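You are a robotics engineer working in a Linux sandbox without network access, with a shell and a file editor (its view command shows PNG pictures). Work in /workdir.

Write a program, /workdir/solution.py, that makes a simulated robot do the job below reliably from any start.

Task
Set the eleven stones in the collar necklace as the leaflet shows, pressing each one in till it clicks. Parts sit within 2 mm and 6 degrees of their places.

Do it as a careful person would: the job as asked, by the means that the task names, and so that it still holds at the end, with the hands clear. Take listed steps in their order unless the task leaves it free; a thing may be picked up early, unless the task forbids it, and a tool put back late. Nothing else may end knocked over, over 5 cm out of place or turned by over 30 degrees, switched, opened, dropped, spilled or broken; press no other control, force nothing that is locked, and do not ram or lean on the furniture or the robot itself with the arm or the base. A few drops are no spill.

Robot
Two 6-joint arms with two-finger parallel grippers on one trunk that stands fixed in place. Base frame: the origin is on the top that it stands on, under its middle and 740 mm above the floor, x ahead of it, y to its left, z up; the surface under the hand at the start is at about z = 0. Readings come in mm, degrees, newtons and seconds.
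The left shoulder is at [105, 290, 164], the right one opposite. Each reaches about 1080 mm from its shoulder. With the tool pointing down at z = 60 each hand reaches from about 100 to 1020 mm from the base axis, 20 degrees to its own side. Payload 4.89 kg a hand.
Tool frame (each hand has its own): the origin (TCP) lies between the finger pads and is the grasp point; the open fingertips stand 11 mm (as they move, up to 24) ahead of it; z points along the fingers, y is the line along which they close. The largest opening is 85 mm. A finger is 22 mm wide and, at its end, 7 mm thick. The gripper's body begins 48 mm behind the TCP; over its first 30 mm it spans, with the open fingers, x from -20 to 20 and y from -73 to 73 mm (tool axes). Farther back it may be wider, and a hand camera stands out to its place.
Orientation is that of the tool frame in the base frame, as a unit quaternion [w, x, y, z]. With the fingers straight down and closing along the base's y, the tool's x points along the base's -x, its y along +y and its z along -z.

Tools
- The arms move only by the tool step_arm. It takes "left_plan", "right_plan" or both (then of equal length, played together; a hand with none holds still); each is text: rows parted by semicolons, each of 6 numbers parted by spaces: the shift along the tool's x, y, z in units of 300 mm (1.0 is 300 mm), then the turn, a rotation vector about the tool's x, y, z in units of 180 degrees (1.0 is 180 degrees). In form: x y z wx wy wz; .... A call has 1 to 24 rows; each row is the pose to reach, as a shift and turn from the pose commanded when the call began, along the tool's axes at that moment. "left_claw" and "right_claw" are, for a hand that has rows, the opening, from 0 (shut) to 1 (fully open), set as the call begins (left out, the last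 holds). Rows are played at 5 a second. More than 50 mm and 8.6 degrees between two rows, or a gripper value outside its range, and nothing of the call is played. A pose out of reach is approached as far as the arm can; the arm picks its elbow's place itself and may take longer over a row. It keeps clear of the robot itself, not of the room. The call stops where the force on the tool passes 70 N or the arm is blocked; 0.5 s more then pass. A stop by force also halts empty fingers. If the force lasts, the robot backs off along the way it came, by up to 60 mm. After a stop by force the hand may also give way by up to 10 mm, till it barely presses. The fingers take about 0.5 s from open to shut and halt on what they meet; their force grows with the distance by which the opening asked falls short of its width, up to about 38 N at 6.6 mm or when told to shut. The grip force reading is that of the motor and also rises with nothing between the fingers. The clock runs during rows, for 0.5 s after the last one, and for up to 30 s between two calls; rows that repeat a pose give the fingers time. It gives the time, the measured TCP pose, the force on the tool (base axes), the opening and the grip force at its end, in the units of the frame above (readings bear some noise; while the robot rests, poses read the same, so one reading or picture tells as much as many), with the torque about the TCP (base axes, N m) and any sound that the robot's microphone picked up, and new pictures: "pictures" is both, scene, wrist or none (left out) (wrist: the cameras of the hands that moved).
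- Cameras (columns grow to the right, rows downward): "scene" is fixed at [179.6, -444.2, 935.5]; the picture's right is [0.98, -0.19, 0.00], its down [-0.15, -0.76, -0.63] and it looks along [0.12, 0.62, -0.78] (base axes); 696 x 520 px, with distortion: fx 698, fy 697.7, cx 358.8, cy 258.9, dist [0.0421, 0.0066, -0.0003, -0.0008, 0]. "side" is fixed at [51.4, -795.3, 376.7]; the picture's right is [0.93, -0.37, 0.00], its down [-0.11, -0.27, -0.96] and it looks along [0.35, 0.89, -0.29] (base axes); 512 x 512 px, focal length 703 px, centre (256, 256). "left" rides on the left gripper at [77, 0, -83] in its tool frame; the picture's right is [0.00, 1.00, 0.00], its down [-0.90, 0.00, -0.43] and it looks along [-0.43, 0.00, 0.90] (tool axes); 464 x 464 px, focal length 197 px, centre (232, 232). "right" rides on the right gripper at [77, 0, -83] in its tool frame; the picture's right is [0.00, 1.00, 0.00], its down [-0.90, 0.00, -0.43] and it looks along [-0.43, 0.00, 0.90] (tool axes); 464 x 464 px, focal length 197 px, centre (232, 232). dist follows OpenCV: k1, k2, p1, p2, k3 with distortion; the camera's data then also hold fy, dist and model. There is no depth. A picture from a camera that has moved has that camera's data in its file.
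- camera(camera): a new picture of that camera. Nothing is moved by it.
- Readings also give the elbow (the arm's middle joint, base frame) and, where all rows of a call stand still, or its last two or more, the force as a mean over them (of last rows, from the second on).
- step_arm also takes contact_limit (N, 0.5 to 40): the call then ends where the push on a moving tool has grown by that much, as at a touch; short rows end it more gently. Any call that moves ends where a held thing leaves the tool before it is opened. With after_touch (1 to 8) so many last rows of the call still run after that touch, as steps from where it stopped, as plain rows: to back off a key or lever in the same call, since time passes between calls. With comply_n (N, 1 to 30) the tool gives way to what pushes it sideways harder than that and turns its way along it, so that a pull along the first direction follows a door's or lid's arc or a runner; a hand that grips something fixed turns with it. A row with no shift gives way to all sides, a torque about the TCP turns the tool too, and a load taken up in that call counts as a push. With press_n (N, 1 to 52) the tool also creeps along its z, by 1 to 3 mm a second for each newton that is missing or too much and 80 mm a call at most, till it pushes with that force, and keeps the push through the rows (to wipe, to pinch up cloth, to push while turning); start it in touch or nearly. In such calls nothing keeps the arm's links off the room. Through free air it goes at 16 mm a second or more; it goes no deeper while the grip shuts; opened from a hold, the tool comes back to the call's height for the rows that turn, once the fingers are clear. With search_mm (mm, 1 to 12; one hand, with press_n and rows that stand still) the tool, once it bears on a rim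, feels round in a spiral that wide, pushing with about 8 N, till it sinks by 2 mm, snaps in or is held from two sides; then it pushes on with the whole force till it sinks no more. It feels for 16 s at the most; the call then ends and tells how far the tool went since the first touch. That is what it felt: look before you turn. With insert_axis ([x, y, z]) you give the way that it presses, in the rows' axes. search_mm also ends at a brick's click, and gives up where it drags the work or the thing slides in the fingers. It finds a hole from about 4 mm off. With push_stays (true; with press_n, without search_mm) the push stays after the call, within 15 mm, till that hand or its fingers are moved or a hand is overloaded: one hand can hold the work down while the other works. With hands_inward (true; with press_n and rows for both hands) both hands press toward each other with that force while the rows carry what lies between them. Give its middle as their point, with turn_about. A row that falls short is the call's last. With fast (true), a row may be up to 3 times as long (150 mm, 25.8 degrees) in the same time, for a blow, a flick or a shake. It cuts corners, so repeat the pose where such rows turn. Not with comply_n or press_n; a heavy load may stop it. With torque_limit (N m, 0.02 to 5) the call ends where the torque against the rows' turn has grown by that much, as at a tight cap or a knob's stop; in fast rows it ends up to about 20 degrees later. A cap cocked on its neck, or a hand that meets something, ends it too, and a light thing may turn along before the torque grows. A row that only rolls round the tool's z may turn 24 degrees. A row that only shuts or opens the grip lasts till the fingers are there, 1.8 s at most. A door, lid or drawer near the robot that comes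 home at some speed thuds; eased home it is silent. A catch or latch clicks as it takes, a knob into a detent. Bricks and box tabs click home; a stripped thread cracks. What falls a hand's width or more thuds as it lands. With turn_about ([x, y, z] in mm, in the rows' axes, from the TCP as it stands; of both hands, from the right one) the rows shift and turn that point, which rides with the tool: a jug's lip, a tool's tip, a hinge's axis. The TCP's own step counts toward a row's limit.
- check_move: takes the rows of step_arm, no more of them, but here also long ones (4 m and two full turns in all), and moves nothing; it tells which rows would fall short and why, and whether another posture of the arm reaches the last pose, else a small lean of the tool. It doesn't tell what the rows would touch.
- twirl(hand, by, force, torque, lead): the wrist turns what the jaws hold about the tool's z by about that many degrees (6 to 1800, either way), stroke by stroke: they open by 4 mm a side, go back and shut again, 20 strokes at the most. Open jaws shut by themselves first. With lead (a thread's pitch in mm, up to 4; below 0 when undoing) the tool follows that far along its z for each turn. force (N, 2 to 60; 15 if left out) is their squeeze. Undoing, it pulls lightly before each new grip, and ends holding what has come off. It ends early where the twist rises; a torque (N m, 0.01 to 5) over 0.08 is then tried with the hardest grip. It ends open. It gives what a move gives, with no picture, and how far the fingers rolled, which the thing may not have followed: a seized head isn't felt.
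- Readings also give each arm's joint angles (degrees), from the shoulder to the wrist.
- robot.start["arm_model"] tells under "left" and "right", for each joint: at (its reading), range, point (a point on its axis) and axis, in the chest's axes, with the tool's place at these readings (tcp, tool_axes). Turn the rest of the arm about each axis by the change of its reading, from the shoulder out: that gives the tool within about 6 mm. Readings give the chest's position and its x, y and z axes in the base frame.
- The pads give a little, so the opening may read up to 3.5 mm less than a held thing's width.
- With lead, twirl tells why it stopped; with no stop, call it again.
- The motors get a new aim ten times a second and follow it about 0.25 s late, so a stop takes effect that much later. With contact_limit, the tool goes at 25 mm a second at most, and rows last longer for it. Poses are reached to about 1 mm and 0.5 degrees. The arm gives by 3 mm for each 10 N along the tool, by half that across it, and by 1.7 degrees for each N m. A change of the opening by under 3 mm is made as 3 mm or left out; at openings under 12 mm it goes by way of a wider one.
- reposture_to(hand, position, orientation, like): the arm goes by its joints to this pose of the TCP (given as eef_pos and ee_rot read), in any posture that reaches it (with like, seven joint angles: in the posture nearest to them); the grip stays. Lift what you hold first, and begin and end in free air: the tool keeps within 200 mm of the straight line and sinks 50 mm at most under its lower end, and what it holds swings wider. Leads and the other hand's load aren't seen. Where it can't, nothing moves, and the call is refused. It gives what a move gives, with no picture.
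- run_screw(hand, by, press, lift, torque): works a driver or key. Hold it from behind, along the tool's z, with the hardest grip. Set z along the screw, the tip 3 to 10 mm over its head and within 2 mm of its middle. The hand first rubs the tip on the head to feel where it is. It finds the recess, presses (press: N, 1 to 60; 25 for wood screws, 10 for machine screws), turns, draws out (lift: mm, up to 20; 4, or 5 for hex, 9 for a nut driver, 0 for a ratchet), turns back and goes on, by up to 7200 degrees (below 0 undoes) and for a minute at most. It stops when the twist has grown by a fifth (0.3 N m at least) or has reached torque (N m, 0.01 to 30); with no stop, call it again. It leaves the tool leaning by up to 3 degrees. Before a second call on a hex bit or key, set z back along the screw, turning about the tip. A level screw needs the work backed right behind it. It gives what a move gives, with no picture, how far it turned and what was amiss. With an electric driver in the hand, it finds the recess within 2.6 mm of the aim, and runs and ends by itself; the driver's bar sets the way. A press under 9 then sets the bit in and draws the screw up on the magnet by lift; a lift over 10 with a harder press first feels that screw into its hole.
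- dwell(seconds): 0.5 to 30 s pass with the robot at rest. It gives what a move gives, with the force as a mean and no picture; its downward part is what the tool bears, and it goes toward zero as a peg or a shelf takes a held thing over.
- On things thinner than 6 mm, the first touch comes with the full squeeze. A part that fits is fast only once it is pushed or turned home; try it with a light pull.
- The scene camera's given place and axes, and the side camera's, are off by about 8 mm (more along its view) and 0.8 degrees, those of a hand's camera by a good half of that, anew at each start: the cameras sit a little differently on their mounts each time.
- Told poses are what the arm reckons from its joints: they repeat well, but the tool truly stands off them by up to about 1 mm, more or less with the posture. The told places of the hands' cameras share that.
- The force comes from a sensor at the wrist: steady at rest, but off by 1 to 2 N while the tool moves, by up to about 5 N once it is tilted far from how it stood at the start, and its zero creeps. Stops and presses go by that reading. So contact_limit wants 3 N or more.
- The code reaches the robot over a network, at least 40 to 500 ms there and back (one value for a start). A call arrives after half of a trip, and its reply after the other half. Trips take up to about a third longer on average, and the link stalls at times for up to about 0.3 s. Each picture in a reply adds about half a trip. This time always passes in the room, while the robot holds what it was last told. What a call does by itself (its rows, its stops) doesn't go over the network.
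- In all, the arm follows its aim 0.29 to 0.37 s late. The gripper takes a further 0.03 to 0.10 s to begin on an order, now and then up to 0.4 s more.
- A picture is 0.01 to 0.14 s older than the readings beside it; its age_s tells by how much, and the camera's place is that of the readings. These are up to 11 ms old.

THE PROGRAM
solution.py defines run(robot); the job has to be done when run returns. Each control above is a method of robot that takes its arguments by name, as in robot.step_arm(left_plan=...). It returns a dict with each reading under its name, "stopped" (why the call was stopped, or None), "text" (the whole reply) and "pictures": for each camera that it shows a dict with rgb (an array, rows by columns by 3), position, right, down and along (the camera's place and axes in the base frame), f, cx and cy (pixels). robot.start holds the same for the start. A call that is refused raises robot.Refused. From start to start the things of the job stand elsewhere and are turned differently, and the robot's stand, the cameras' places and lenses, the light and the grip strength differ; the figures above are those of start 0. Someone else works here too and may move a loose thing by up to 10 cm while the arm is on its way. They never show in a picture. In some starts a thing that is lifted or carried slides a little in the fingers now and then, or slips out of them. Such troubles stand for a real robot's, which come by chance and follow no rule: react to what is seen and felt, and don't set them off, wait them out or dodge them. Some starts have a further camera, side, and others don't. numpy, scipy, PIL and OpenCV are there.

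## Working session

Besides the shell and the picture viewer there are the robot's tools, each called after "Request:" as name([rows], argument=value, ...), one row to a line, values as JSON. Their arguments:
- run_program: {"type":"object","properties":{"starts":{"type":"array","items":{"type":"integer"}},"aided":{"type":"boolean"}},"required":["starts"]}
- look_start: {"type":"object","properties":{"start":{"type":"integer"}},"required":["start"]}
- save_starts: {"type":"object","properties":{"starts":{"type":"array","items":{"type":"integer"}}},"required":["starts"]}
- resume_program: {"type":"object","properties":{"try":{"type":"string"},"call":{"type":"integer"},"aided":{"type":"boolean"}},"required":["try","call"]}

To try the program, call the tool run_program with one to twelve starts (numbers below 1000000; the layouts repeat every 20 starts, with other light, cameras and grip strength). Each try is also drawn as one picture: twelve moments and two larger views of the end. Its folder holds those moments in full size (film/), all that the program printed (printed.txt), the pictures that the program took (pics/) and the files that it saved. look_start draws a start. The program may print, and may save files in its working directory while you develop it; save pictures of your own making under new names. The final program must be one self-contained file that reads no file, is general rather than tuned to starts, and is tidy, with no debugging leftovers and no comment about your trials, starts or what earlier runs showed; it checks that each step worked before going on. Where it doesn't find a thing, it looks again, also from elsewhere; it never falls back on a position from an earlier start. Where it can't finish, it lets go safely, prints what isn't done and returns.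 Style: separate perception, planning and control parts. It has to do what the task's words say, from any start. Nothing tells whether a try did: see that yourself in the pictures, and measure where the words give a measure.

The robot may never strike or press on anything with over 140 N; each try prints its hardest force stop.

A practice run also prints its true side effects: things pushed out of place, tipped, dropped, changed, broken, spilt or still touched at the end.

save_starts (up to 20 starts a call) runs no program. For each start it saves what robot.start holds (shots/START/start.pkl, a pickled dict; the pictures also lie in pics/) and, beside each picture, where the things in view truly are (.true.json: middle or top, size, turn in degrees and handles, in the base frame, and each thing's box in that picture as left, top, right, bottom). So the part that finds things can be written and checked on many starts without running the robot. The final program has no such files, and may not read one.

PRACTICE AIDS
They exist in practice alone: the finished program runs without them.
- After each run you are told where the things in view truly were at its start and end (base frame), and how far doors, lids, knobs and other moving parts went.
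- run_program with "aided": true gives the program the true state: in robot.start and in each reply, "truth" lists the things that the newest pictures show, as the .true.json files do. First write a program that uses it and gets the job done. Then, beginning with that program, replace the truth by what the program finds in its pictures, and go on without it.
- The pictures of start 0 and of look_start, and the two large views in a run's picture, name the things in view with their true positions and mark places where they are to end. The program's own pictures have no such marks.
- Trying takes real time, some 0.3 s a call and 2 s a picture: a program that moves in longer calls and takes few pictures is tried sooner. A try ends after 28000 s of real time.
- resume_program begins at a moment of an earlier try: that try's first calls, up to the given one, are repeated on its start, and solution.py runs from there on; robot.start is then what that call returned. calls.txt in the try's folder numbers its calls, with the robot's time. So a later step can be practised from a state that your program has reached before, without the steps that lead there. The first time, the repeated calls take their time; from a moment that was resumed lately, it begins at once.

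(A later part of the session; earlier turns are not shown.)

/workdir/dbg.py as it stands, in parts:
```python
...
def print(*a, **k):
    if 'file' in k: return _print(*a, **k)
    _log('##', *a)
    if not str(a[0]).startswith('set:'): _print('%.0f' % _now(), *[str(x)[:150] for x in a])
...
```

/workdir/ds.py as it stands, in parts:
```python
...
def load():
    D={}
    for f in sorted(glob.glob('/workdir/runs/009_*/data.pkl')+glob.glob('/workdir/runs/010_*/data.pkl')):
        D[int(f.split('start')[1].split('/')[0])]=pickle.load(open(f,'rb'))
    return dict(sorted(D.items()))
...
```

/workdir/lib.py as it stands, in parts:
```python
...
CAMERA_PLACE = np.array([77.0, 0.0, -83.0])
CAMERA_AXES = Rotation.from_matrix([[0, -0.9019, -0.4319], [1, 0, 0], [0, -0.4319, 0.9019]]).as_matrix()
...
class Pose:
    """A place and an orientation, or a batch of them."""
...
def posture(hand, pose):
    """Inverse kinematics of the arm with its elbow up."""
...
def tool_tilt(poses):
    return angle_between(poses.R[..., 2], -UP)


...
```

```bash
cd /workdir && cat src/22_grasps.py src/30_arm.py
```

```text
# ======================================================================================
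# Planning: taking a stone and putting it somewhere
# ======================================================================================

BACK_OFF = 32.0
CARRY_HEIGHT = 55.0  # of a carried stone's middle
RELEASE_GAP = 6.0
MOST_TOOL_TILT = 56.0
FINGER_ROOM = 10.0  # between two stones, for a finger to pass
DRAG_LENGTH = 22.0
# The values that a hold's angle, aside, depth and skew may take.
SETTING_HOLDS = ((0, 5, -5, 10, -10, 15, -15), (0, 2.5, -2.5), (1.6, 1.0))
TURNING_HOLDS = (range(-180, 180, 6), (0, 2.5, -2.5, 4.5, -4.5, 6, -6), (1.2, 2.0, 3.0, 4.5))
PINCHING_HOLDS = (range(-180, 180, 15), (0, 3, -3, 6, -6), (4.0, 5.5), (15, -15, 30, -30, 90, -90))
# Tilts at which a stone may be let go, with the cost of the work that is left after that.
RELEASES = ((0, 0.0), (12, 0.6), (24, 0.8), (36, 1.6), (90, 8.0), (82, 8.5), (98, 9.0), (180, 20.0), (160, 20.0))
# Places on the felt and the table, from the board's middle, where a stone may wait.
WAITING_PLACES = [(x, y) for x, ys in ((14, (0,)), (-88, (-100, 100)), (-165, np.arange(-150, 151, 50)),
                                       (-12, (-187, 187)), (-100, (-300, 300)), (0, (-300, 300))) for y in ys]


@dataclass
class Transfer:
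    """One pick and place; the stone goes into a seat if it names one."""
    hold: Hold
    opening: float
    pick: Pose
    place: Pose = None
    seat: float = None
    cost: float = 0.0


def backed_off(poses, distance=BACK_OFF):
    return poses.shifted(-distance * poses.R[..., 2])


def lifted(poses, hold):
    """The poses raised straight up till the held stone is at carrying height."""
    return poses.shifted(np.maximum(CARRY_HEIGHT - poses.to_base(hold.centre)[..., 2:], 0.0) * UP)


def tool_tilt(poses):
    return angle_between(poses.R[..., 2], -UP)


def stop_cost(space, poses, hold, opening, stone):
    """The cost of going to each pose, closing or opening there and leaving again; infinite where that can't be."""
    cost = np.full(len(poses.p), np.inf)
    tests = ((lambda q: MOST_TOOL_TILT - tool_tilt(q), 0.0, 0.0),
             (lambda q: space.clearance(q, hold.width, stone), 0.9, 2.0),
             (lambda q: space.clearance(q, opening, stone), 0.9, 2.0),
             (lambda q: space.clearance(backed_off(q, 10), opening, stone), 0.9, 0.0),
             (lambda q: space.clearance(q.shifted(10 * UP), hold.width, stone), 0.9, 0.0),
             (lambda q: np.min([space.reach(r) for r in (q, backed_off(q), lifted(q, hold))], axis=0) / 15, 0.0, 1.0))
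    left, tight = np.arange(len(cost)), np.zeros(len(cost))
    for test, least, ample in tests:
        margin = test(poses[left])
        tight[left] = np.maximum(tight[left], ample - margin)
        left = left[margin > least]
        if not len(left):
            return cost
    cost[left] = 1.5 * tight[left] + (tool_tilt(poses[left]) / 35) ** 2 + space.whim(len(left))
    return cost


def best_pick(space, start, stone, hold):
    """The cheapest way to take the stone in this hold, or None."""
    level = unit(np.cross(UP, stone.axis)) if stone.tilt > 0.5 else np.array([0.0, 1.0, 0.0])
    closings = apply(turn(stone.axis, np.arange(0.0, 360, 10)), level)
    skew = turn(np.cross(closings, stone.axis), np.full(len(closings), hold.skew))
    poses = hold.tool_poses(stone.centre, apply(skew, stone.axis), apply(skew, closings))
    for gap, penalty in ((10.0, 0.0), (5.0, 1.0)):
        cost = stop_cost(space, poses, hold, hold.width + gap, stone) + penalty
        if np.isfinite(cost).any():
            cost += space.travel_time(start, poses) / 6 + np.abs(poses.R[:, 2, 1]) * 2
            return Transfer(hold, hold.width + gap, poses[np.argmin(cost)], cost=cost.min())
    return None


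def has_room(scene, stone, centre, gap):
    """Whether the stone could come down on a place without touching another."""
    disc = np.concatenate([centre + radius * ROUND for radius in np.linspace(0, stone.kind.radius + gap, 5)])
    points = np.concatenate([disc + z * UP for z in (-4, 0, 4, 10)])
    return all(stone_distance(points, other).min() > 0 for other in scene.others(stone))


def best_seat(space, start, stone, hold):
    """The cheapest way to bring a held stone into a free seat of its kind: cost, pose and seat; or None."""
    options = []
    for bearing in space.scene.free_seats(stone.kind):
        centre = space.scene.seated(bearing)
        if has_room(space.scene, stone, centre, 2.5):
            poses = hold.tool_poses(centre, UP, heading(np.arange(0.0, 360, 10)))
            cost = stop_cost(space, poses, hold, hold.width + RELEASE_GAP, stone) + space.travel_time(start, poses) / 6
            radial = unit(at_height(centre - space.scene.collar.p, 0.0))
            cost += 2 * (1 - np.abs(poses.R[..., 1] @ radial))
            options.append((cost.min(), poses[np.argmin(cost)], bearing))
    best = min(options, key=lambda option: option[0], default=None)
    return best if best and np.isfinite(best[0]) else None


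def can_travel(space, start, stone, transfer):
    """Whether the hand can get to the stone, and with it to its place."""
    ends = (lifted(pose, transfer.hold) for pose in (transfer.pick, transfer.place))
    return bool(space.route(start, backed_off(transfer.pick), transfer.opening)
                and space.route(*ends, transfer.hold.width, stone))


def plan_setting(space, start, stone):
    """The cheapest transfer of a stone straight into its seat, or None."""
    def awkwardness(hold):
        return abs(hold.angle) / 6 + abs(hold.aside) / 3 + abs(hold.depth - 1.6) * 1.5

    best = None
    for hold in sorted((Hold(stone.kind, *row) for row in product(*SETTING_HOLDS)), key=awkwardness):
        if best and best.cost < awkwardness(hold) + 1.0:
            break
        pick = best_pick(space, start, stone, hold)
        seat = pick and best_seat(space, pick.pick, stone, hold)
        if seat:
            transfer = replace(pick, place=seat[1], seat=seat[2], cost=pick.cost + seat[0] + awkwardness(hold))
            if (not best or transfer.cost < best.cost) and can_travel(space, start, stone, transfer):
                best = transfer
    return best


def release_options(hold):
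    """Ways to let go of a held stone on level ground, cheapest first: cost, signed tilt and height of its middle."""
    spheres, options = hand_spheres(hold.width), []
    for (tilt, work_left), sign in product(RELEASES, (1, -1)):
        pose = hold.tool_poses(np.zeros(3), turn([0, 1, 0], sign * tilt)[:, 2], np.array([0.0, 1.0, 0.0]))
        hand_below = -(pose.to_base(spheres[:, :3])[:, 2] - spheres[:, 3]).min()
        height = hold.kind.height(angle_between(pose.R @ hold.axis, UP))
        fall = max(hand_below + 1.1 - height, 0.0)
        if tool_tilt(pose) < MOST_TOOL_TILT and fall < 3.0 and (tilt % 180 or sign > 0):
            options.append((work_left + fall + (tool_tilt(pose) / 35) ** 2, sign * tilt, height + fall))
    return sorted(options)


def best_waiting_place(space, start, stone, hold, tilt, height):
    """The cheapest pose in which to let go of a held stone on a free place, or None."""
    scene, options = space.scene, []
    closings = heading(np.arange(0.0, 360, 20))
    axes = apply(turn(closings, np.full(len(closings), float(tilt))), UP)
    for place in WAITING_PLACES:
        centre = scene.board.to_base((*place, 0))
        centre = at_height(centre, ground_height(scene, centre) + height)
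        if has_room(scene, stone, centre, 26):
            poses = hold.tool_poses(centre, axes, closings)
            cost = stop_cost(space, poses, hold, hold.width + RELEASE_GAP, stone) + space.travel_time(start, poses) / 6
            cost += np.hypot(centre[0] - 350, centre[1]) / 100 + 2 * (centre[2] - height > BOARD_TOP + 1)
            options.append((cost.min(), poses[np.argmin(cost)]))
    best = min(options, key=lambda option: option[0], default=None)
    return best[1] if best and np.isfinite(best[0]) else None


def plan_turning(space, start, stone, holds):
    """The cheapest transfer of a stone to a waiting place, as much nearer upright as one of these holds allows."""
    options = []
    for row in product(*holds):
        hold = Hold(stone.kind, *row)
        if abs(abs(hold.angle) - stone.tilt) < MOST_TOOL_TILT and hold.purchase >= 4.6:
            shaky = max(7 - hold.purchase, 0) / 2 + abs(hold.aside) / 8 + max(2.5 - hold.depth, 0) / 2
            options += [(cost + shaky, hold, tilt, height) for cost, tilt, height in release_options(hold)[:2]]
    best, picks = None, {}
    for cost, hold, tilt, height in sorted(options, key=lambda option: option[0]):
        if best and best.cost < cost + (max(abs(stone.tilt - abs(hold.angle)), 0) / 35) ** 2:
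            continue
        if hold not in picks:
            picks[hold] = best_pick(space, start, stone, hold)
        pick = picks[hold]
        if pick and (not best or cost + pick.cost < best.cost):
            place = best_waiting_place(space, pick.pick, stone, hold, tilt, height)
            transfer = replace(pick, place=place, cost=cost + pick.cost)
            if place and can_travel(space, start, stone, transfer):
                best = transfer
    return best


def plan_transfer(space, start, stone, is_due):
    """Into a seat if the stone is due and lies well; else to a waiting place, by a mere pinch if need be; or None."""
    return (is_due and plan_setting(space, start, stone) or plan_turning(space, start, stone, TURNING_HOLDS)
            or plan_turning(space, start, stone, PINCHING_HOLDS))


def plan_pressing(space, start, stone, seat):
    """The pose in which the shut fingertips touch a stone's gem when it is home in a seat, or None."""
    R = tool_turned(np.arange(0.0, 360, 15))
    tcp = space.scene.seated(seat) + (CUP_HALF + stone.kind.gem_height + fingertip(0.0)) * UP
    poses = Pose(np.tile(tcp, (len(R), 1)), R)
    free = (space.reach(poses) > 0) & (space.clearance(poses, 0.0, stone) > 1.5)
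    return poses[free][np.argmin(space.travel_time(start, poses[free]))] if free.any() else None


def plan_dragging(space, start, stone):
    """The pose in which the shut fingertips touch a stone's top, and the shift that drags it clear; or None."""
    scene, hull = space.scene, stone_hull(stone)
    top = hull[hull[:, 2] > hull[:, 2].max() - 0.5].mean(axis=0)
    shifts = DRAG_LENGTH * heading(np.arange(0.0, 360, 15))
    swept = hull + np.linspace(0.2, 1, 5)[:, None, None, None] * shifts[:, None]
    blocked = np.maximum(-scene_distance(scene, swept, stone).min(axis=2), 0).sum(axis=0)
    ends = stone.centre + shifts
    room = np.min([leaflet_distance(scene, ends)] + [stone_distance(ends, it) for it in scene.others(stone)], axis=0)
    table = np.array(list(product(np.arange(0.0, 360, 15), (0, 4, -4, 8, -8), (0, 4, -4))))
    R = tool_turned(table[:, 0])
    poses = Pose(top - apply(R, at_height(table[:, 1:], fingertip(0.0))), R)
    for shift in shifts[np.argsort(blocked - np.minimum(room, 40) / 5)[:6]]:
        stops = [poses.shifted(share * shift) for share in (0.0, 0.5, 1.0)]
        clearance = np.min([space.clearance(stop, 0.0, stone) for stop in stops], axis=0)
        free = (clearance > 0.5) & (np.min([space.reach(stop) for stop in stops], axis=0) > 0)
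        if free.any():
            cost = np.abs(table[:, 1:]) @ (0.1, 0.2) - np.minimum(clearance, 3) + space.travel_time(start, poses) / 6
            return poses[free][np.argmin(cost[free])], shift
    return None


def plan_putting_down(space, start, stone, hold):
    """The best pose in which to let go of a stone that is already in the hand, or None."""
    places = (best_waiting_place(space, start, stone, hold, tilt, height) for _, tilt, height in release_options(hold))
    return next(filter(None, places), None)


# ======================================================================================
# Planning: what to move next
# ======================================================================================


def due_kind(scene):
    """The kind of the leaflet's first step that isn't done, or None."""
    return next((kind for kind in KINDS if scene.free_seats(kind)), None)


def seat_distance(scene, kind, stone):
    return min(np.linalg.norm(stone.centre - scene.seated(bearing)) for bearing in scene.free_seats(kind))


def seat_under(scene, stone):
    """The free seat of its own kind that a loose stone stands in, or None."""
    return next((bearing for bearing in scene.free_seats(stone.kind)
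                 if stone.tilt < 12 and np.linalg.norm(stone.centre - scene.seated(bearing)) < 3.5), None)


def next_stone(scene, kind):
    """The handiest stone of a kind; failing that, the one most likely mistaken for another kind; or None."""
    def spare(sort):
        return sum(stone.kind is sort for stone in scene.loose) > len(scene.free_seats(sort))

    fitting = sorted((stone for stone in scene.loose if stone.kind is kind), key=lambda stone: -stone.score)
    if fitting:
        return min(fitting[:len(scene.free_seats(kind))],
                   key=lambda stone: stone.tilt + seat_distance(scene, kind, stone) / 10)
    doubtful = [stone for stone in scene.loose if not stone.gauged and (spare(stone.kind) or stone.tilt > 60)]
    return min(doubtful, key=lambda stone: stone.score - spare(stone.kind), default=None)


def stones_to_move(space, start, stone, kind):
    """The stones worth moving to get this one set, in the order in which to try them.

    Those come first that block a seat, or that would be hemmed in once it is filled.
    """
    def seat_gap(other):
        return seat_distance(space.scene, kind, other) - kind.radius - other.kind.radius

    others = sorted((other for other in space.scene.loose if other is not stone), key=seat_gap)
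    at_seats = [other for other in others if seat_gap(other) < 30]
    if at_seats and stone.kind is kind and not best_seat(space, start, stone, Hold(kind, 0.0, 0.0, 1.6)):
        return at_seats
    hemmed_in = [other for other in at_seats if seat_gap(other) < FINGER_ROOM]
    near = [other for other in others if other not in hemmed_in and np.linalg.norm(other.centre - stone.centre) < 45]
    return hemmed_in + [stone] + sorted(near, key=lambda other: np.linalg.norm(other.centre - stone.centre))


# ======================================================================================
# Control: one arm
# ======================================================================================

TOUCH = 4.0  # the push at which a careful move stops
MOST_CONTACT_LIMIT = 40.0


class Setback(Exception):
    """A step didn't work out; the job goes on from a fresh look."""


class Arm:
    """Moves one arm, always reckoning from the pose that it last read."""

    def __init__(self, robot, hand):
        self.robot, self.hand, self.reply = robot, hand, robot.start
        self.mount, self.gains = Pose(CAMERA_PLACE, CAMERA_AXES), None
        self.clicks = 0

    @property
    def pose(self):
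        w, x, y, z = self.reply[f"{self.hand}_ee_rot"]
        return Pose(np.array(self.reply[f"{self.hand}_eef_pos"], float), Rotation.from_quat([x, y, z, w]).as_matrix())

    @property
    def width(self):
        return self.reply[f"{self.hand}_gripper_width"]

    def play(self, rows, opening=None, **options):
        """One call of step_arm; tells why it was stopped, if it was."""
        start, rows = self.pose, Pose.batch(rows)
        turns = Rotation.from_matrix(start.R.T @ rows.R).as_rotvec() / np.pi
        table = np.hstack([start.to_local(rows.p) / 300, turns])
        options[f"{self.hand}_plan"] = ";".join(" ".join(f"{v:.6f}" for v in row) for row in table)
        if opening is not None:
            options[f"{self.hand}_claw"] = opening / FULL_OPENING
        try:
            self.reply = self.robot.step_arm(**options)
        except self.robot.Refused as refusal:
            raise Setback(f"a move was refused: {refusal}")
        self.clicks += any(sound in str(self.reply.get("heard")) for sound in ("snap", "click"))
        return self.reply["stopped"]

    def line(self, goal, step=40.0):
        """Rows straight to a pose."""
        start = self.pose
        vector = Rotation.from_matrix(start.R.T @ goal.R).as_rotvec()
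        count = int(np.ceil(max(np.linalg.norm(goal.p - start.p) / step, np.degrees(np.linalg.norm(vector)) / 7.5, 1)))
        return [Pose(start.p + share * (goal.p - start.p), start.R @ Rotation.from_rotvec(share * vector).as_matrix())
                for share in np.arange(1, count + 1) / count]

    def follow(self, rows, opening=None, picture=False):
        """Goes along rows through free air."""
        rows = rows + rows[-1:] * (2 if picture else 1)
        for first in range(0, len(rows), 22):
            wanted = "wrist" if picture and first + 22 >= len(rows) else "none"
            if self.play(rows[first:first + 22], None if first else opening, pictures=wanted):
                raise Setback(f"the {self.hand} arm was stopped: {self.reply['stopped']}")
        if np.linalg.norm(self.pose.p - rows[-1].p) > 6 or rotation_size(self.pose.R.T @ rows[-1].R) > 3:
            raise Setback(f"the {self.hand} arm fell short")

    def look(self, rows, opening=None):
        """Goes along rows, and returns the view from their end."""
        self.follow(rows, opening, picture=True)
        return View(self.reply["pictures"][self.hand], self.pose.p, self.width, self.mount)

    def creep(self, goal, step, force=TOUCH):
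        """Goes straight toward a pose till it is there or pushes with the force; tells whether it was stopped."""
        step = max(step, np.linalg.norm(goal.p - self.pose.p) / 23)
        return bool(self.play(self.line(goal, step) + [goal], contact_limit=force))

    def grip(self, opening):
        self.play([self.pose] * 2, opening)

    def press(self, force):
        """Pushes straight down up to a force, and eases off again."""
        goal = self.pose.shifted(-(force * ARM_GIVE + 5) * UP)
        if force > MOST_CONTACT_LIMIT:
            self.play([self.pose] * 10, press_n=force)
            self.play([self.pose.shifted(force * ARM_GIVE * UP)] * 2)
        elif not self.creep(goal, 1.0, force):
            self.play([self.pose.shifted(self.pose.p - goal.p)] * 2)

    def feel_for_hole(self, force):
        """Feels round for a hole under what it holds and presses it in; tells whether it found one."""
        down = [round(float(v), 4) for v in self.pose.R.T @ -UP]
        return bool(self.play([self.pose] * 3, press_n=force, search_mm=5, insert_axis=down))

    def wipe(self, shift):
        """Moves sideways while it keeps a light push on what is under it."""
        self.play(self.line(self.pose.shifted(shift), 1.5), press_n=TOUCH)

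    def withdraw(self, goal):
        """Leaves a place where it may still be pressing on something."""
        self.play(self.line(goal, 12.0) + [goal])
```

```bash
cd /workdir && cat src/32_job.py; cat dbg.py
```

```text
# ======================================================================================
# Control: the job
# ======================================================================================

PARKING = np.array([420.0, 290.0, 400.0])  # of the left hand; the right one's is its mirror image
# The left hand's round of views: a target from the board's middle, the tool's yaw and pitch, and the distance.
ROUND_OF_VIEWS = (((-12, 187), 0, 0, 190), ((-130, 210), 0, 25, 230), ((-130, 30), 40, 15, 220),
                  ((0, 40), 90, 0, 200), ((60, 270), -60, -10, 200), ((70, 110), 0, -15, 190))
PRESSES, FINGERTIP_PRESSES = (17.0, 24.0, 31.0, 39.0), (24.0, 39.0, 50.0)
IN_HOLE, ON_RIM = 2.5, 8.0  # how far above its place a stone stands at most, with its stud there
MOST_STEPS, MOST_SETBACKS = 90, 24


class Job:
    def __init__(self, robot):
        self.scene = Scene()
        self.arms = [Arm(robot, hand) for hand in SIDE]
        self.random = np.random.default_rng(0)
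        self.setbacks = self.setbacks_at_last_click = 0
        self.lost_at = None  # where a stone was last seen before a setback
        self.board_is_sure = False  # whether the last survey found the collar where the board should hold it

    # ---- getting about

    def other(self, arm):
        return self.arms[arm is self.arms[0]]

    def space(self, arm):
        return Space(self.scene, arm.hand, self.other(arm).pose, self.whim)

    def route(self, arm, goal, opening, carried=None):
        rows = self.space(arm).route(arm.pose, goal, opening, carried)
        if rows is None:
            raise Setback(f"the {arm.hand} hand finds no free way")
        return rows

    def park(self, arm):
        goal = Pose(PARKING * (1, SIDE[arm.hand], 1), TOOL_DOWN)
        if np.linalg.norm(arm.pose.p - goal.p) > 10:
            arm.follow(self.route(arm, goal, FULL_OPENING), FULL_OPENING)

    def rise(self, arm):
        """Takes a hand well clear of the table: straight up, as long as nothing is known of what stands there."""
        if self.scene.board is None:
            arm.follow(arm.line(Pose(at_height(arm.pose.p, PARKING[2]), arm.pose.R)), FULL_OPENING)
        else:
            self.park(arm)

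    def arms_for(self, stone):
        """Both arms, the one on the stone's side first."""
        return sorted(self.arms, key=lambda arm: -SIDE[arm.hand] * stone.centre[1])

    def whim(self, shape):
        """Random costs that give other grasps once the same stone has caused more than one setback."""
        return self.random.uniform(0, 4, shape) * (self.setbacks > self.setbacks_at_last_click + 1)

    def scatter(self, spread):
        """A random offset that gives other views after a setback, and none before."""
        return self.random.uniform(-1, 1, np.shape(spread)) * spread * (self.setbacks > 0)

    # ---- looking

    def look(self, arm, rows, opening=None):
        return prepared(arm.look(rows, opening), self.scene, arm.gains)

    def look_from_above(self):
        """Finds the board and the leaflet roughly, from high above the table."""
        views, offset = [], self.scatter((60, 0, 30))
        for arm in self.arms:
            self.rise(arm)
        for arm in self.arms:
            views.append(arm.look(arm.line(Pose((PARKING + offset) * (1, SIDE[arm.hand], 1), TOOL_DOWN))))
        board = find_board(views)
        if board is None:
            raise Setback("the board isn't found")
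        self.scene.place_board(board)
        self.scene.leaflet = find_leaflet(views, board)

    def look_at(self, arm, wishes):
        """Views as near as may be to these, each given as its target, the tool's yaw and pitch, and the distance."""
        self.park(self.other(arm))
        views = []
        for wish in wishes:
            rows = plan_survey_view(self.space(arm), arm.pose, *wish)
            if rows:
                views.append(arm.look(rows, FULL_OPENING))
        return views

    def look_round(self, arm):
        """Views of the arm's side of the table, and of the place where a stone was lost if that is on this side."""
        side = SIDE[arm.hand]
        wishes = [(self.scene.board.to_base((x, side * y, 15) + self.scatter((40, 40, 0))), side * yaw, pitch, distance)
                  for (x, y), yaw, pitch, distance in ROUND_OF_VIEWS]
        if self.lost_at is not None and side * self.lost_at[1] > 0:
            wishes += [(at_height(self.lost_at, 15.0), yaw + self.scatter(30), 5, 230) for yaw in (-60, 60)]
        return self.look_at(arm, wishes)

    def calibrate_cameras(self, rounds):
        """Finds each camera's true mount and colours, and with them the board's exact place."""
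        fits = [calibrate(views, self.scene.board) for views in rounds]
        if None in fits:
            raise Setback("too few of the rests' holes are seen")
        boards = [board for _, board in fits]
        self.scene.place_board(Pose.flat(*np.mean([(*board.p[:2], board.yaw) for board in boards], axis=0)))
        for arm, views, (mount, _) in zip(self.arms, rounds, fits):
            arm.mount, arm.gains = mount, white_balance(views, self.scene)

    def survey(self):
        """Finds the loose stones and the collar afresh, and also the board and the leaflet unless they are sure."""
        scene = self.scene
        if not self.board_is_sure:
            self.look_from_above()
        rounds = [self.look_round(arm) for arm in self.arms]
        if not self.board_is_sure:
            self.calibrate_cameras(rounds)
            scene.leaflet = find_leaflet(sum(rounds, []), scene.board)
        views = [prepared(view, scene, arm.gains) for arm, views in zip(self.arms, rounds) for view in views]
        scene.stones = [stone for stone in scene.stones if stone.is_set]
        scene.stones += [settled(scene, stone) for stone in find_stones(views, scene, scene.stones)]
        collar = find_collar(views, scene)
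        self.board_is_sure = collar is not None
        if collar is None:
            raise Setback("the collar isn't found")
        scene.place_collar(collar)

    def refit(self, stone, views):
        """Brings what is known of a stone up to date; tells whether the views, and the last above all, show it."""
        others = self.scene.others(stone)
        found = fit_stone(views, stone.centre, [stone.kind] if stone.gauged else KINDS, others)
        if not found or found.score < 0.35 or not may_lie_there(self.scene, found):
            return False
        if confirmation(views[-1], found, others) < -0.25:
            return False
        found = settled(self.scene, found)
        stone.kind, stone.centre, stone.axis, stone.score = found.kind, found.centre, found.axis, found.score
        return True

    def inspect(self, arm, stone):
        """Finds from close by what a stone is and just how it lies; returns the views, or None if there are too few."""
        self.lost_at = stone.centre
        for _ in range(3):
            views = []
            for _ in range(2 if stone.tilt < 15 else 3):
                rows = plan_close_view(self.space(arm), arm.pose, stone.centre, [view.camera.p for view in views])
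                if rows is None:
                    return None
                views.append(self.look(arm, rows, FULL_OPENING))
            if self.refit(stone, views):
                return views
            strays = find_stones(views, self.scene, self.scene.others(stone))
            if not strays:
                break
            stone.centre, stone.axis = strays[0].centre, strays[0].axis
        raise Setback(f"the {stone.kind.name} isn't where it was")

    # ---- handling a stone

    def aim(self, arm, stone, kind, views):
        """Plans a stone's transfer and stands ready over it, having seen that it is still there; or None."""
        for _ in range(3):
            planned, transfer = replace(stone), plan_transfer(self.space(arm), arm.pose, stone, stone.kind is kind)
            if transfer is None:
                return None
            views.append(self.look(arm, self.route(arm, backed_off(transfer.pick), transfer.opening), transfer.opening))
            if not self.refit(stone, views):
                raise Setback(f"the {stone.kind.name} isn't where it was")
            moved, turned = stone.centre - planned.centre, angle_between(stone.axis, planned.axis)
            if stone.kind is planned.kind and np.linalg.norm(moved) < 1.5 and turned < 5:
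                break
        return replace(transfer, pick=transfer.pick.shifted(moved))

    def take(self, arm, stone, transfer):
        """Grips and lifts a stone; tells whether it has, which it hasn't if the stone proves to be of another size."""
        if not arm.creep(transfer.pick.shifted(-2 * transfer.pick.R[:, 2]), 4.0):
            arm.creep(transfer.pick, 1.0)
        if np.linalg.norm(arm.pose.p - transfer.pick.p) > 1.8:
            raise Setback(f"the fingers met something on their way to the {stone.kind.name}")
        arm.grip(0.0)
        if not transfer.hold.skew:
            self.gauge(arm, stone)
        if stone.kind is not transfer.hold.kind:
            self.let_go(arm)
            return False
        arm.withdraw(lifted(arm.pose, transfer.hold))
        self.check_grip(arm, stone, transfer.hold)
        return True

    def gauge(self, arm, stone):
        """Tells the kind of the gripped stone by its width."""
        kind = min(KINDS, key=lambda kind: abs(2 * kind.radius - 0.3 - arm.width))
        if abs(2 * kind.radius - 0.3 - arm.width) > 1.1:
            raise Setback(f"the fingers missed the {stone.kind.name}")
        stone.kind, stone.gauged = kind, True

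    def check_grip(self, arm, stone, hold):
        """Makes sure that the stone is still between the fingers, and notes where it is."""
        stone.centre, stone.axis = arm.pose.to_base(hold.centre), arm.pose.R @ hold.axis
        self.lost_at = stone.centre
        if arm.width < hold.width - 4:
            raise Setback(f"the {stone.kind.name} slipped out of the fingers")

    def carry(self, arm, stone, hold, place):
        """Brings a stone over a place; returns the view from there."""
        view = self.look(arm, self.route(arm, lifted(place, hold), hold.width, stone))
        self.check_grip(arm, stone, hold)
        return view

    def let_go(self, arm):
        arm.grip(arm.width + RELEASE_GAP + 0.3)
        arm.withdraw(backed_off(arm.pose))

    def put_down(self, arm, stone, hold, place):
        """Sets a held stone down on a waiting place."""
        self.carry(arm, stone, hold, place)
        if not arm.creep(place.shifted(4 * UP), 4.0):
            arm.creep(place.shifted(-5 * UP), 0.7)
        self.check_grip(arm, stone, hold)
        if arm.pose.p[2] > place.p[2] + 7:
            arm.withdraw(lifted(arm.pose, hold))
            raise Setback("a waiting place isn't free")
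        self.let_go(arm)

    def press_home(self, arm, stone, hold, place):
        """Lowers a held stone's stud into the seat and presses; tells whether the stud is in its hole."""
        def short():
            return arm.pose.p[2] - place.p[2]

        def press(forces):
            for force in forces:
                if arm.clicks == clicks and short() > -1.5:
                    arm.press(force)

        clicks = arm.clicks
        if not arm.creep(place.shifted(7 * UP), 4.0):
            arm.follow([place.shifted(7 * UP)])
            arm.creep(place.shifted(-5 * UP), 1.0)
        self.check_grip(arm, stone, hold)
        if short() > ON_RIM:
            return False
        press(PRESSES[:1])
        if arm.clicks == clicks and short() > IN_HOLE and not arm.feel_for_hole(PRESSES[0]):
            return False
        press(PRESSES[1:])
        return arm.clicks > clicks or short() < IN_HOLE

    def touch_with_fingertips(self, arm, touching):
        """Comes down with the fingers shut to where they should touch; tells whether they met something."""
        arm.grip(0.0)
        arm.follow(self.route(arm, backed_off(touching, 15), 0.0))
        return arm.creep(touching.shifted(-5 * UP), 1.0)

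    def drag(self, arm, stone):
        """Drags a stone that can't be gripped into the open; tells whether the arm had a way to."""
        plan = plan_dragging(self.space(arm), arm.pose, stone)
        if plan is None:
            return False
        touching, shift = plan
        if self.touch_with_fingertips(arm, touching):
            arm.wipe(shift)
            stone.centre = stone.centre + shift
        arm.withdraw(backed_off(arm.pose))
        return True

    def press_with_fingertips(self, arm, stone, seat):
        """Presses on the gem of a stone that stands in its seat but hasn't clicked; tells whether it is home."""
        clicks, touching = arm.clicks, plan_pressing(self.space(arm), arm.pose, stone, seat)
        if touching is None:
            return False
        self.touch_with_fingertips(arm, touching)
        short = arm.pose.p[2] - touching.p[2]
        for force in FINGERTIP_PRESSES:
            if arm.clicks == clicks and abs(short) < IN_HOLE + 1:
                arm.press(force)
        arm.withdraw(backed_off(touching))
        return arm.clicks > clicks or abs(short) < 1.5

    def mark_set(self, stone, seat):
        stone.seat, self.setbacks_at_last_click = seat, self.setbacks
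        self.scene.place_collar(self.scene.collar)
        print(f"set: {stone.kind.name}")

    def line_up(self, arm, stone, hold, place):
        """Brings a held stone right over a seat as the camera now shows it; returns the pose and seat, or None."""
        for _ in range(3):
            view = self.carry(arm, stone, hold, place)
            self.scene.place_collar(find_collar([view], self.scene) or self.scene.collar)
            best = best_seat(self.space(arm), arm.pose, stone, hold)
            if best is None:
                return None
            _, place, seat = best
            if np.linalg.norm((place.p - arm.pose.p)[:2]) < 8 and rotation_size(arm.pose.R.T @ place.R) < 22:
                arm.follow(arm.line(lifted(place, hold)))
                return place, seat
        return None

    def insert(self, arm, stone, hold, place):
        """Sets a held stone in a seat, or puts it down again for a better grasp."""
        for _ in range(2):
            goal, clicks = self.line_up(arm, stone, hold, place), arm.clicks
            if goal is None:
                break
            place, seat = goal
            if self.press_home(arm, stone, hold, place):
                stone.centre, stone.axis = self.scene.seated(seat), UP
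                if arm.clicks > clicks:
                    self.mark_set(stone, seat)
                return self.let_go(arm)
            arm.withdraw(lifted(arm.pose, hold))
            self.check_grip(arm, stone, hold)
        place = plan_putting_down(self.space(arm), arm.pose, stone, hold)
        if place is None:
            raise Setback(f"there is no place for the {stone.kind.name}")
        self.put_down(arm, stone, hold, place)

    def handle(self, arm, stone, kind):
        """Does the next thing that a stone needs while this kind is due; tells whether the arm had a way to."""
        views = self.inspect(arm, stone)
        if views is None:
            return False
        seat = seat_under(self.scene, stone) if stone.kind is kind else None
        if seat is not None and self.press_with_fingertips(arm, stone, seat):
            self.mark_set(stone, seat)
            return True
        transfer = self.aim(arm, stone, kind, views)
        if transfer and self.take(arm, stone, transfer):
            finish = self.put_down if transfer.seat is None else self.insert
            finish(arm, stone, transfer.hold, transfer.place)
        return transfer is not None

    # ---- the whole job

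    def advance(self, kind):
        """Makes one move that brings a stone of this kind nearer to its seat."""
        wanted = next_stone(self.scene, kind)
        if wanted is None:
            raise Setback(f"the next {kind.name} isn't found")
        first = self.arms_for(wanted)[0]
        self.park(self.other(first))
        stones = stones_to_move(self.space(first), first.pose, wanted, kind)
        for move, stone in product((partial(self.handle, kind=kind), self.drag), stones):
            for arm in self.arms_for(stone):
                self.park(self.other(arm))
                if move(arm, stone):
                    return
        raise Setback(f"there is no way to take the next {kind.name}")

    def check_collar(self):
        """Looks over the finished collar; a seat that is seen to be empty is free again."""
        scene, arm = self.scene, min(self.arms, key=lambda arm: arm.pose.p[2])
        views = self.look_at(arm, [(scene.collar.to_base((-20, y, SEAT_TOP)), -y, 0, 170) for y in (45, -45)])
        views = [prepared(view, scene, arm.gains) for view in views]
        missing = [stone for stone in scene.stones if stone.is_set and is_empty(views, scene, stone.seat)]
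        if missing:
            scene.stones = [stone for stone in scene.stones if stone not in missing]
            raise Setback(f"{len(missing)} of the stones that clicked aren't seen in their seats")

    def free_hand(self, arm):
        """Lowers whatever the hand still holds till it touches, lets go and backs off."""
        if arm.width > 60:
            return
        if arm.reply[f"{arm.hand}_grasp_force"] > 10:
            if arm.width > 10:
                arm.creep(Pose(at_height(arm.pose.p, 10.0), arm.pose.R), 3.0)
            self.let_go(arm)
        elif self.space(arm).clearance(Pose.batch([arm.pose]), arm.width)[0] < 10:
            arm.withdraw(backed_off(arm.pose))

    def work(self):
        """Takes the leaflet's steps in their order, starting from a fresh look after each setback."""
        fresh = False
        for _ in range(MOST_STEPS):
            try:
                if not fresh:
                    for arm in self.arms:
                        self.free_hand(arm)
                    self.survey()
                    fresh = True
                kind = due_kind(self.scene)
                if kind is None:
                    return self.check_collar()
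                self.advance(kind)
            except (Setback, ValueError) as setback:  # the latter from a fit to a useless picture
                print(setback)
                self.setbacks, fresh = self.setbacks + 1, False
                if self.setbacks >= MOST_SETBACKS:
                    return

    def leave(self):
        """Empties the hands and takes them well clear of the work."""
        for arm in self.arms:
            try:
                self.free_hand(arm)
                self.rise(arm)
            except Setback as setback:
                print(setback)


def run(robot):
    job = Job(robot)
    job.work()
    job.leave()
    left = [kind.name for kind in KINDS for _ in job.scene.free_seats(kind)]
    print("not set: " + ", ".join(left) if left else "all eleven stones are set")


# ---------------- development wrapper (not part of the final program)
import pickle as _pk, time as _tm, traceback as _tb
np.set_printoptions(precision=1, suppress=True, linewidth=200)
_LOG = open('log.txt', 'w'); _REC = []; _J = {}
def _now():
    return max(a.reply['t'] for a in _J['job'].arms)
def _log(*a):
    print('%6.1f' % _now(), *a, file=_LOG, flush=True)
_print = print
def print(*a, **k):
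    if 'file' in k: return _print(*a, **k)
    _log('##', *a)
    if not str(a[0]).startswith('set:'): _print('%.0f' % _now(), *[str(x)[:150] for x in a])
def _truth(p):
    a = max(_J['job'].arms, key=lambda a: a.reply['t'])
    T = [t for t in a.reply.get('truth') or [] if 'stone' in t['name']]
    if not T: return ''
    t = min(T, key=lambda t: np.linalg.norm(np.array(t['centre']) - p))
    return 'TRUE %s %s t%d' % (t['name'][:4], np.array(t['centre']) - p, t['tilt'])
def _st(s): return '%s %s t%.0f s%.2f' % (s.kind.name[:4], s.centre, s.tilt, s.score)
def _hs(h): return '(%.1f %.1f %.1f %d)' % (h.angle, h.aside, h.depth, h.skew)
def _wrap(owner, name, after):
    f = owner[name] if isinstance(owner, dict) else getattr(owner, name)
    def g(*a, **k):
        t0 = _tm.process_time(); r = f(*a, **k); after(r, _tm.process_time() - t0, *a, **k); return r
    owner.__setitem__(name, g) if isinstance(owner, dict) else setattr(owner, name, g)
def _slim(v):
    return dict(rgb=v.rgb.astype(np.uint8), f=v.f, centre=v.centre, tool=(v.tool.p, v.tool.R), camera=(v.camera.p, v.camera.R), opening=v.opening, gains=v.gains, n=getattr(v, 'n', -1))
def _scene():
    s = _J['job'].scene
    return dict(board=(s.board.p, s.board.R), collar=(s.collar.p, s.collar.R), leaflet=(s.leaflet.p, s.leaflet.R), stones=[(t.kind.name, t.centre, t.axis, t.seat) for t in s.stones])
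_VIEWS = []
def _looked(v, dt, arm, *a, **k):
    v.n = len(_VIEWS); d = _slim(v); d['rgb'] = cv2.imencode('.png', d['rgb'])[1]; d['gains'] = arm.gains
    _VIEWS.append((d, arm.hand, arm.reply.get('truth')))
_wrap(Arm, 'look', _looked)
def _played(r, dt, arm, rows, opening=None, **k):
    _J['calls'] = _J.get('calls', 0) + 1
    if 'contact_limit' in k or 'press_n' in k or r or opening == 0 or arm.reply.get('heard'):
        _log('   #%d' % _J['calls'], arm.hand[0], 'lim', k.get('contact_limit'), k.get('press_n', ''), 'err', arm.pose.p - rows[-1].p, 'z %.1f' % arm.pose.p[2], 'F', arm.reply[arm.hand + '_ft_force'], 'w', arm.width, arm.reply.get('heard', ''), (r or '')[31:75], arm.reply.get('the %s tool went since the first touch' % arm.hand, ''))
_wrap(Arm, 'play', _played)
_G = globals()
def _refit(r, dt, job, stone, views):
    _log('refit', r, _st(stone), [v.n for v in views], _truth(stone.centre))
    _REC.append(('refit', r, [v.n for v in views], job.scene.stones.index(stone), _scene()))
_wrap(Job, 'refit', _refit)
_wrap(Job, 'survey', lambda r, dt, job: (_log('survey %.0fs' % dt, len(_VIEWS), job.scene.collar.p, *['\n          ' + _st(s) for s in job.scene.loose]), _REC.append(('survey', len(_VIEWS), _scene()))))
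def _plan(tag):
    def f(p, dt, space, start, stone, *a):
        _log(tag, space.hand, '%.1fs' % dt, p and 'hold %s gap %.0f tilts %.0f %.0f end %.0f cost %.1f seat %s' % (_hs(p.hold), p.opening - p.hold.width, tool_tilt(p.pick), tool_tilt(p.place), angle_between(p.place.R @ p.hold.axis, UP), p.cost, p.seat))
        if tag == 'turn': _J['turns'] = _J.get('turns', 0) + 1
    return f
_wrap(_G, 'plan_setting', _plan('setting')); _wrap(_G, 'plan_turning', _plan('turn'))
def _carry(v, dt, job, arm, stone, hold, place):
    _log('hold', _hs(hold), v.n, _truth(v.tool.to_base(hold.centre)))
    _REC.append(('hold', v.n, (hold.kind.name, hold.angle, hold.aside, hold.depth), None, _scene()))
_wrap(Job, 'carry', _carry)
_wrap(Job, 'press_with_fingertips', lambda r, dt, job, arm, stone, seat: _log('fingertips', r))
_wrap(_G, 'plan_dragging', lambda r, dt, space, start, stone: _log('drag', space.hand, '%.1fs' % dt, _st(stone), r and (r[0].p, r[0].yaw, r[1])))
def _checked(r, dt, job, arm, wishes):
    _REC.append(('look_at', [v.n for v in r], _scene()))
    if due_kind(job.scene) is None:
        _log('final', len(r))
_wrap(Job, 'look_at', _checked)
_wrap(_G, 'find_collar', lambda r, dt, views, scene: _log('collar', r and (r.p - at_height(scene.collar.p, 0.), round(r.yaw - scene.collar.yaw, 1))))
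_wrap(Job, 'press_home', lambda r, dt, job, arm, stone, hold, place: (_log('home', r, arm.pose.p - place.p, 'tool axes', place.to_local(arm.pose.p)), _REC.append(('home', r, (arm.pose.p, arm.pose.R), (place.p, place.R)))))
_init = Job.__init__
def _newinit(self, robot): _init(self, robot); _J['job'] = self
Job.__init__ = _newinit
_run = run
def run(robot):
    try: _run(robot)
    except Exception: _print(_tb.format_exc()[-900:])
    _print('t %.0f calls %d views %d turns %d cpu %.0f' % (_now(), _J['calls'], len(_VIEWS), _J.get('turns', 0), _tm.process_time()))
    _pk.dump(dict(rec=_REC, views=_VIEWS, mounts={a.hand: (a.mount.p, a.mount.R, a.gains) for a in _J['job'].arms}), open('data.pkl', 'wb'))
```

```bash
cd /workdir && ls runs | tail -8; D=$(ls -d runs/022*137); echo $D; awk '$1>1500 && $1<1570' $D/log.txt | cut -c1-220; grep -n -E "^(57[6-9]|58[0-4])\b" $D/calls.txt | cut -c1-700
```

```text
021_start127
021_start128
021_start129
021_start134
021_start137
022_start137
022_start2
022_start6
runs/022_start137
1501.1 hold (36.0 0.0 1.2 0) 270 TRUE jade [ 0.1 -0.7 -0.3] t24
1503.7    #568 l lim 4.0  err [ 0.5  0.4 -0.1] z 47.0 F [-0.5, 0.3, -2.4] w 16.1   
1506.5    #569 l lim 4.0  err [-0.2 -0.6  4.7] z 42.8 F [-1.0, 0.2, -0.9] w 16.1  the force on the tool changed by as much as  
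1522.5 refit True jade [370.3 -63.3  20.4] t32 s0.80 [271, 272, 273] TRUE jade [-0.3  0.3 -0.4] t34
1522.5 setting right 0.2s hold (-5.0 0.0 1.6 0) gap 10 tilts 27 5 end 0 cost 1.8 seat -111.1
1526.2 refit True jade [370.2 -63.3  20.5] t32 s0.75 [271, 272, 273, 274] TRUE jade [-0.2  0.3 -0.5] t34
1529.0    #577 r lim 4.0  err [ 0.1 -0.5 -0.4] z 42.1 F [-0.2, 1.1, 1.7] w 26.0   
1530.3    #578 r lim 4.0  err [-0.   0.3  0.4] z 41.1 F [-0.4, 0.8, 1.8] w 26.0   
1531.7    #579 r lim None  err [ 0.1 -0.1  0. ] z 41.1 F [0.1, 1.1, 1.6] w 15.6   
1542.6 ## the right arm fell short
1544.7    #583 r lim 4.0  err [-0.2  0.6 51.9] z 61.9 F [0.6, 1.0, 2.2] w 15.6  the force on the tool changed by as much as  
576:576 1526.2 s step_arm
577:577 1529.0 s step_arm
578:578 1530.3 s step_arm
579:579 1531.7 s step_arm
580:580 1533.2 s step_arm
581:581 1538.4 s step_arm
582:582 1542.6 s step_arm
583:583 1544.7 s step_arm
584:584 1546.1 s step_arm
```

```bash
cd /workdir && D=runs/022_start137; ls $D $D/pics | head -30; sed -n 578,586p $D/calls.txt; awk '$1>1540 && $1<1640' $D/log.txt | cut -c1-200 | head -30; python3 - <<'E'
import pickle, numpy as np
import lib
from lib import *
np.set_printoptions(precision=1, suppress=True)
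d=pickle.load(open('runs/022_start137/data.pkl','rb'))
for n in range(273,279):
    v,h,t=d['views'][n]
    p=Pose(*v['tool']); po=posture(h,p)
    print(n,h,p.p,'yaw',p.yaw,'tilt',tool_tilt(p),'roll',po.roll,'bend',po.bend)
E
```

```text
runs/022_start137:
calls.txt
data.pkl
film
film.png
log.txt
pics
printed.txt
solution.py

runs/022_start137/pics:
000_left.json
000_left.png
000_right.json
000_right.png
000_scene.json
000_scene.png
000_side.json
000_side.png
003_left.json
003_left.png
005_right.json
005_right.png
006_left.json
006_left.png
008_left.json
008_left.png
009_left.json
009_left.png
010_left.json
578 1530.3 s step_arm
579 1531.7 s step_arm
580 1533.2 s step_arm
581 1538.4 s step_arm
582 1542.6 s step_arm
583 1544.7 s step_arm
584 1546.1 s step_arm
585 1547.6 s step_arm
586 1552.8 s step_arm
1542.6 ## the right arm fell short
1544.7    #583 r lim 4.0  err [-0.2  0.6 51.9] z 61.9 F [0.6, 1.0, 2.2] w 15.6  the force on the tool changed by as much as  
1599.7 collar (array([0.4, 0.3, 0. ]), np.float64(0.6))
1599.7 survey 5s 289 [368.6 -64.1   0. ] 
1612.2 refit True jade [345.2 -34.   21.2] t90 s0.70 [289, 290, 291] TRUE jade [-0.2  0.  -1.2] t90
1612.2 setting right 0.0s None
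1612.2 turn right 3.8s hold (-60.0 0.0 2.0 0) gap 10 tilts 30 24 end 36 cost 3.4 seat None
1618.9 refit True jade [345.2 -34.   20.9] t90 s0.67 [289, 290, 291, 292] TRUE jade [-0.2  0.  -0.9] t90
1621.7    #607 r lim 4.0  err [ 0.6  0.4 -0.2] z 41.7 F [-0.1, 1.3, 1.7] w 26.4   
1623.0    #608 r lim 4.0  err [-0.8  0.   0.5] z 40.7 F [0.1, 1.4, 2.2] w 26.4   
1624.4    #609 r lim None  err [0. 0. 0.] z 40.7 F [0.2, 1.2, 2.0] w 16.1   
1628.9 hold (-60.0 0.0 2.0 0) 293 TRUE jade [-0.4  0.4 -1.4] t36
1631.5    #612 r lim 4.0  err [ 0.5 -0.1 -0.9] z 43.6 F [0.4, 1.5, 1.1] w 16.1   
1633.5    #613 r lim 4.0  err [-0.4  0.2  5.6] z 41.1 F [0.6, 1.4, 1.5] w 16.1  the force on the tool changed by as much as  
273 right [ 401.9 -135.    67.7] yaw 60.09126523637579 tilt 24.801035459981875 roll 151.6306596622478 bend 111.50633415181788
274 right [373.7 -38.3  68.9] yaw 81.65436356633789 tilt 27.024009907465878 roll 144.5774219599582 bend 103.12132055355738
275 left [398.4 140.1 115.4] yaw 179.68694686337446 tilt 0.20857241649170777 roll 21.646769237771874 bend 125.76220276128736
276 left [278.3 163.6 133.7] yaw -179.62020641045606 tilt 24.872405147270285 roll 18.383943945912797 bend 125.61634441352265
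277 left [272.3  12.8 135.2] yaw -140.2557536512926 tilt 15.296559709374202 roll 76.61202663781876 bend 122.99304467641028
278 left [337.6  30.  125.9] yaw -89.92526750025635 tilt 0.1887875136430197 roll 128.56469266201253 bend 119.41566882075345
```

```bash
cd /workdir && D=runs/022_start137; ls $D/pics | grep -E "^(57|58)"; python3 - <<'E'
import pickle, json, numpy as np
import lib
from lib import *
np.set_printoptions(precision=1, suppress=True)
import glob
for f in sorted(glob.glob('runs/022_start137/pics/5[78]*_right.json')):
    j=json.load(open(f)); 
    told=Rotation.from_matrix(np.column_stack([j['right'],j['down'],j['along']])).as_matrix()
    R=told@CAMERA_AXES.T; p=np.array(j['position'])-R@CAMERA_PLACE
    P=Pose(p,R); po=posture('right',P)
    print(f,p,'yaw',P.yaw,'tilt',tool_tilt(P),'roll',po.roll,'bend',po.bend)
d=pickle.load(open('runs/022_start137/data.pkl','rb'))
for r in d['rec']:
    if r[0]=='refit' and 274 in r[2]:
        sc=r[4]; print(sc['collar'][0], [(s[0],s[1],s[3]) for s in sc['stones']])
        pickle.dump(sc,open('tmp/sc137.pkl','wb'))
E
```

```text
577_right.json
577_right.png
578_right.json
578_right.png
579_right.json
579_right.png
584_right.json
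584_right.png
589_left.json
589_left.png
runs/022_start137/pics/577_right.json [146.8 -71.2  41.1] yaw -60.019523948852616 tilt 24.648860456534717 roll -83.8406928420329 bend 153.8654179491299
runs/022_start137/pics/578_right.json [187.6 -22.5  40.9] yaw -20.066558340607955 tilt 25.11932155598323 roll -122.39065914500594 bend 132.57376232239574
runs/022_start137/pics/579_right.json [219.9 -92.1  63.2] yaw -0.10824414587661238 tilt 0.20590676949904577 roll -137.30094782140577 bend 140.5887589233914
runs/022_start137/pics/584_right.json [358.8  24.9  77.6] yaw -20.09739771205167 tilt 0.2819382792803601 roll -118.24941000264967 bend 113.98176503266656
[368.2 -64.4   0. ] [('carnelian', array([290.1, -64.7,  22.4]), 0.0), ('turquoise', array([298.2, -98.9,  22.4]), -26.0), ('turquoise', array([297.9, -30.4,  22.4]), 26.0), ('moonstone', array([317.2,  -5.2,  22.4]), 49.5), ('moonstone', array([ 317.8, -124. ,   22.4]), -49.5), ('lapis', array([343.2,   9.6,  22.4]), 71.6), ('lapis', array([ 343.9, -138.6,   22.4]), -71.6), ('amber', array([ 371.5, -142.4,   22.4]), -92.1), ('amber', array([370.7,  13.7,  22.4]), 92.1), ('jade', array([370.2, -63.3,  20.5]), None), ('jade', array([396. ,   8.6,  22.4]), 111.1)]
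```

```bash
cd /workdir && D=runs/022_start137; ls $D/pics | tail -60 | tr '\n' ' '; cat $D/pics/584_right.json; python3 - <<'E'
import pickle, json, numpy as np
import lib
from lib import *
np.set_printoptions(precision=1, suppress=True)
import glob
fs=sorted(glob.glob('runs/022_start137/pics/*_right.json'), key=lambda f:int(f.split('/')[-1].split('_')[0]))
for f in fs[-28:]:
    j=json.load(open(f)); 
    told=Rotation.from_matrix(np.column_stack([j['right'],j['down'],j['along']])).as_matrix()
    R=told@CAMERA_AXES.T; p=np.array(j['position'])-R@CAMERA_PLACE
    P=Pose(p,R); po=posture('right',P)
    print(f[-14:],p,'yaw %.0f tilt %.0f roll %.0f bend %.0f'%(P.yaw,tool_tilt(P),po.roll,po.bend))
E
```

```text
637_right.json 637_right.png 638_right.json 638_right.png 639_right.json 639_right.png 645_right.json 645_right.png 651_left.json 651_left.png 653_left.json 653_left.png 654_left.json 654_left.png 655_left.json 655_left.png 656_left.json 656_left.png 657_left.json 657_left.png 659_right.json 659_right.png 660_right.json 660_right.png 661_right.json 661_right.png 662_right.json 662_right.png 663_right.json 663_right.png 664_right.json 664_right.png 665_right.json 665_right.png 666_right.json 666_right.png 667_right.json 667_right.png 668_right.json 668_right.png 669_right.json 669_right.png 670_right.json 670_right.png 675_right.json 675_right.png 680_right.json 680_right.png 681_right.json 681_right.png 683_right.json 683_right.png 684_right.json 684_right.png 689_right.json 689_right.png 697_right.json 697_right.png 698_right.json 698_right.png {"position": [431.1, -2.0, 160.5], "right": [-0.3436, -0.9391, -0.0048], "down": [-0.8472, 0.3078, 0.4329], "along": [-0.405, 0.1528, -0.9014], "f": 197.4, "cx": 232.0, "cy": 232.0, "age_s": 0.103}606_right.json [ 235.3 -422.6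   41.6] yaw -0 tilt 25 roll 153 bend 152
607_right.json [ 298.4 -369.1   62.3] yaw 10 tilt 10 roll 154 bend 150
612_right.json [391.5  11.1  77.4] yaw 150 tilt 10 roll 73 bend 114
636_right.json [ 402.5 -134.8   52.7] yaw 160 tilt 25 roll 50 bend 138
637_right.json [438.5 -34.9  53.2] yaw 160 tilt 25 roll 59 bend 121
638_right.json [ 402.1 -135.2   68. ] yaw 60 tilt 25 roll 152 bend 111
639_right.json [374.  -38.4  68.7] yaw 82 tilt 27 roll 145 bend 103
645_right.json [321.9 -12.7  77.5] yaw 37 tilt 5 roll -175 bend 125
659_right.json [ 356.5 -286.9  117. ] yaw 180 tilt 0 roll 0 bend 141
660_right.json [ 296.4 -290.5  133.6] yaw 180 tilt 25 roll -0 bend 131
661_right.json [ 243.3 -100.3  135.1] yaw 140 tilt 15 roll 68 bend 134
662_right.json [ 373.9 -110.   125.6] yaw 90 tilt 0 roll 117 bend 125
663_right.json [ 424.7 -298.2  128.8] yaw -120 tilt 10 roll -68 bend 137
664_right.json [ 424.4 -161.3  120.3] yaw 180 tilt 15 roll 20 bend 133
665_right.json [378.  -95.4 152.5] yaw 103 tilt 5 roll 103 bend 122
666_right.json [396.6 -43.4 152.3] yaw -142 tilt 5 roll -5 bend 109
667_right.json [413.7 -63.5  52. ] yaw -160 tilt 25 roll 11 bend 136
668_right.json [400.   17.5  52. ] yaw 180 tilt 25 roll 44 bend 123
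669_right.json [387.8 -96.3  52.8] yaw 80 tilt 25 roll 140 bend 112
670_right.json [326.6 -15.   67.8] yaw 134 tilt 30 roll 103 bend 117
675_right.json [371.2 -74.2  75.6] yaw 90 tilt 24 roll 110 bend 137
680_right.json [ 350.8 -137.5   53.7] yaw 120 tilt 25 roll 101 bend 131
681_right.json [ 430.  -109.6   54.1] yaw 100 tilt 25 roll 117 bend 114
683_right.json [444.9 -69.9  53.7] yaw -140 tilt 25 roll -14 bend 135
684_right.json [372.2 -38.7  68.6] yaw -96 tilt 28 roll -37 bend 103
689_right.json [ 396.8 -138.3   77.8] yaw -150 tilt 5 roll -8 bend 132
697_right.json [373.3 -44.3  99.8] yaw 135 tilt 0 roll 79 bend 120
698_right.json [375.2 -84.9  99.7] yaw -135 tilt 0 roll -15 bend 124
```

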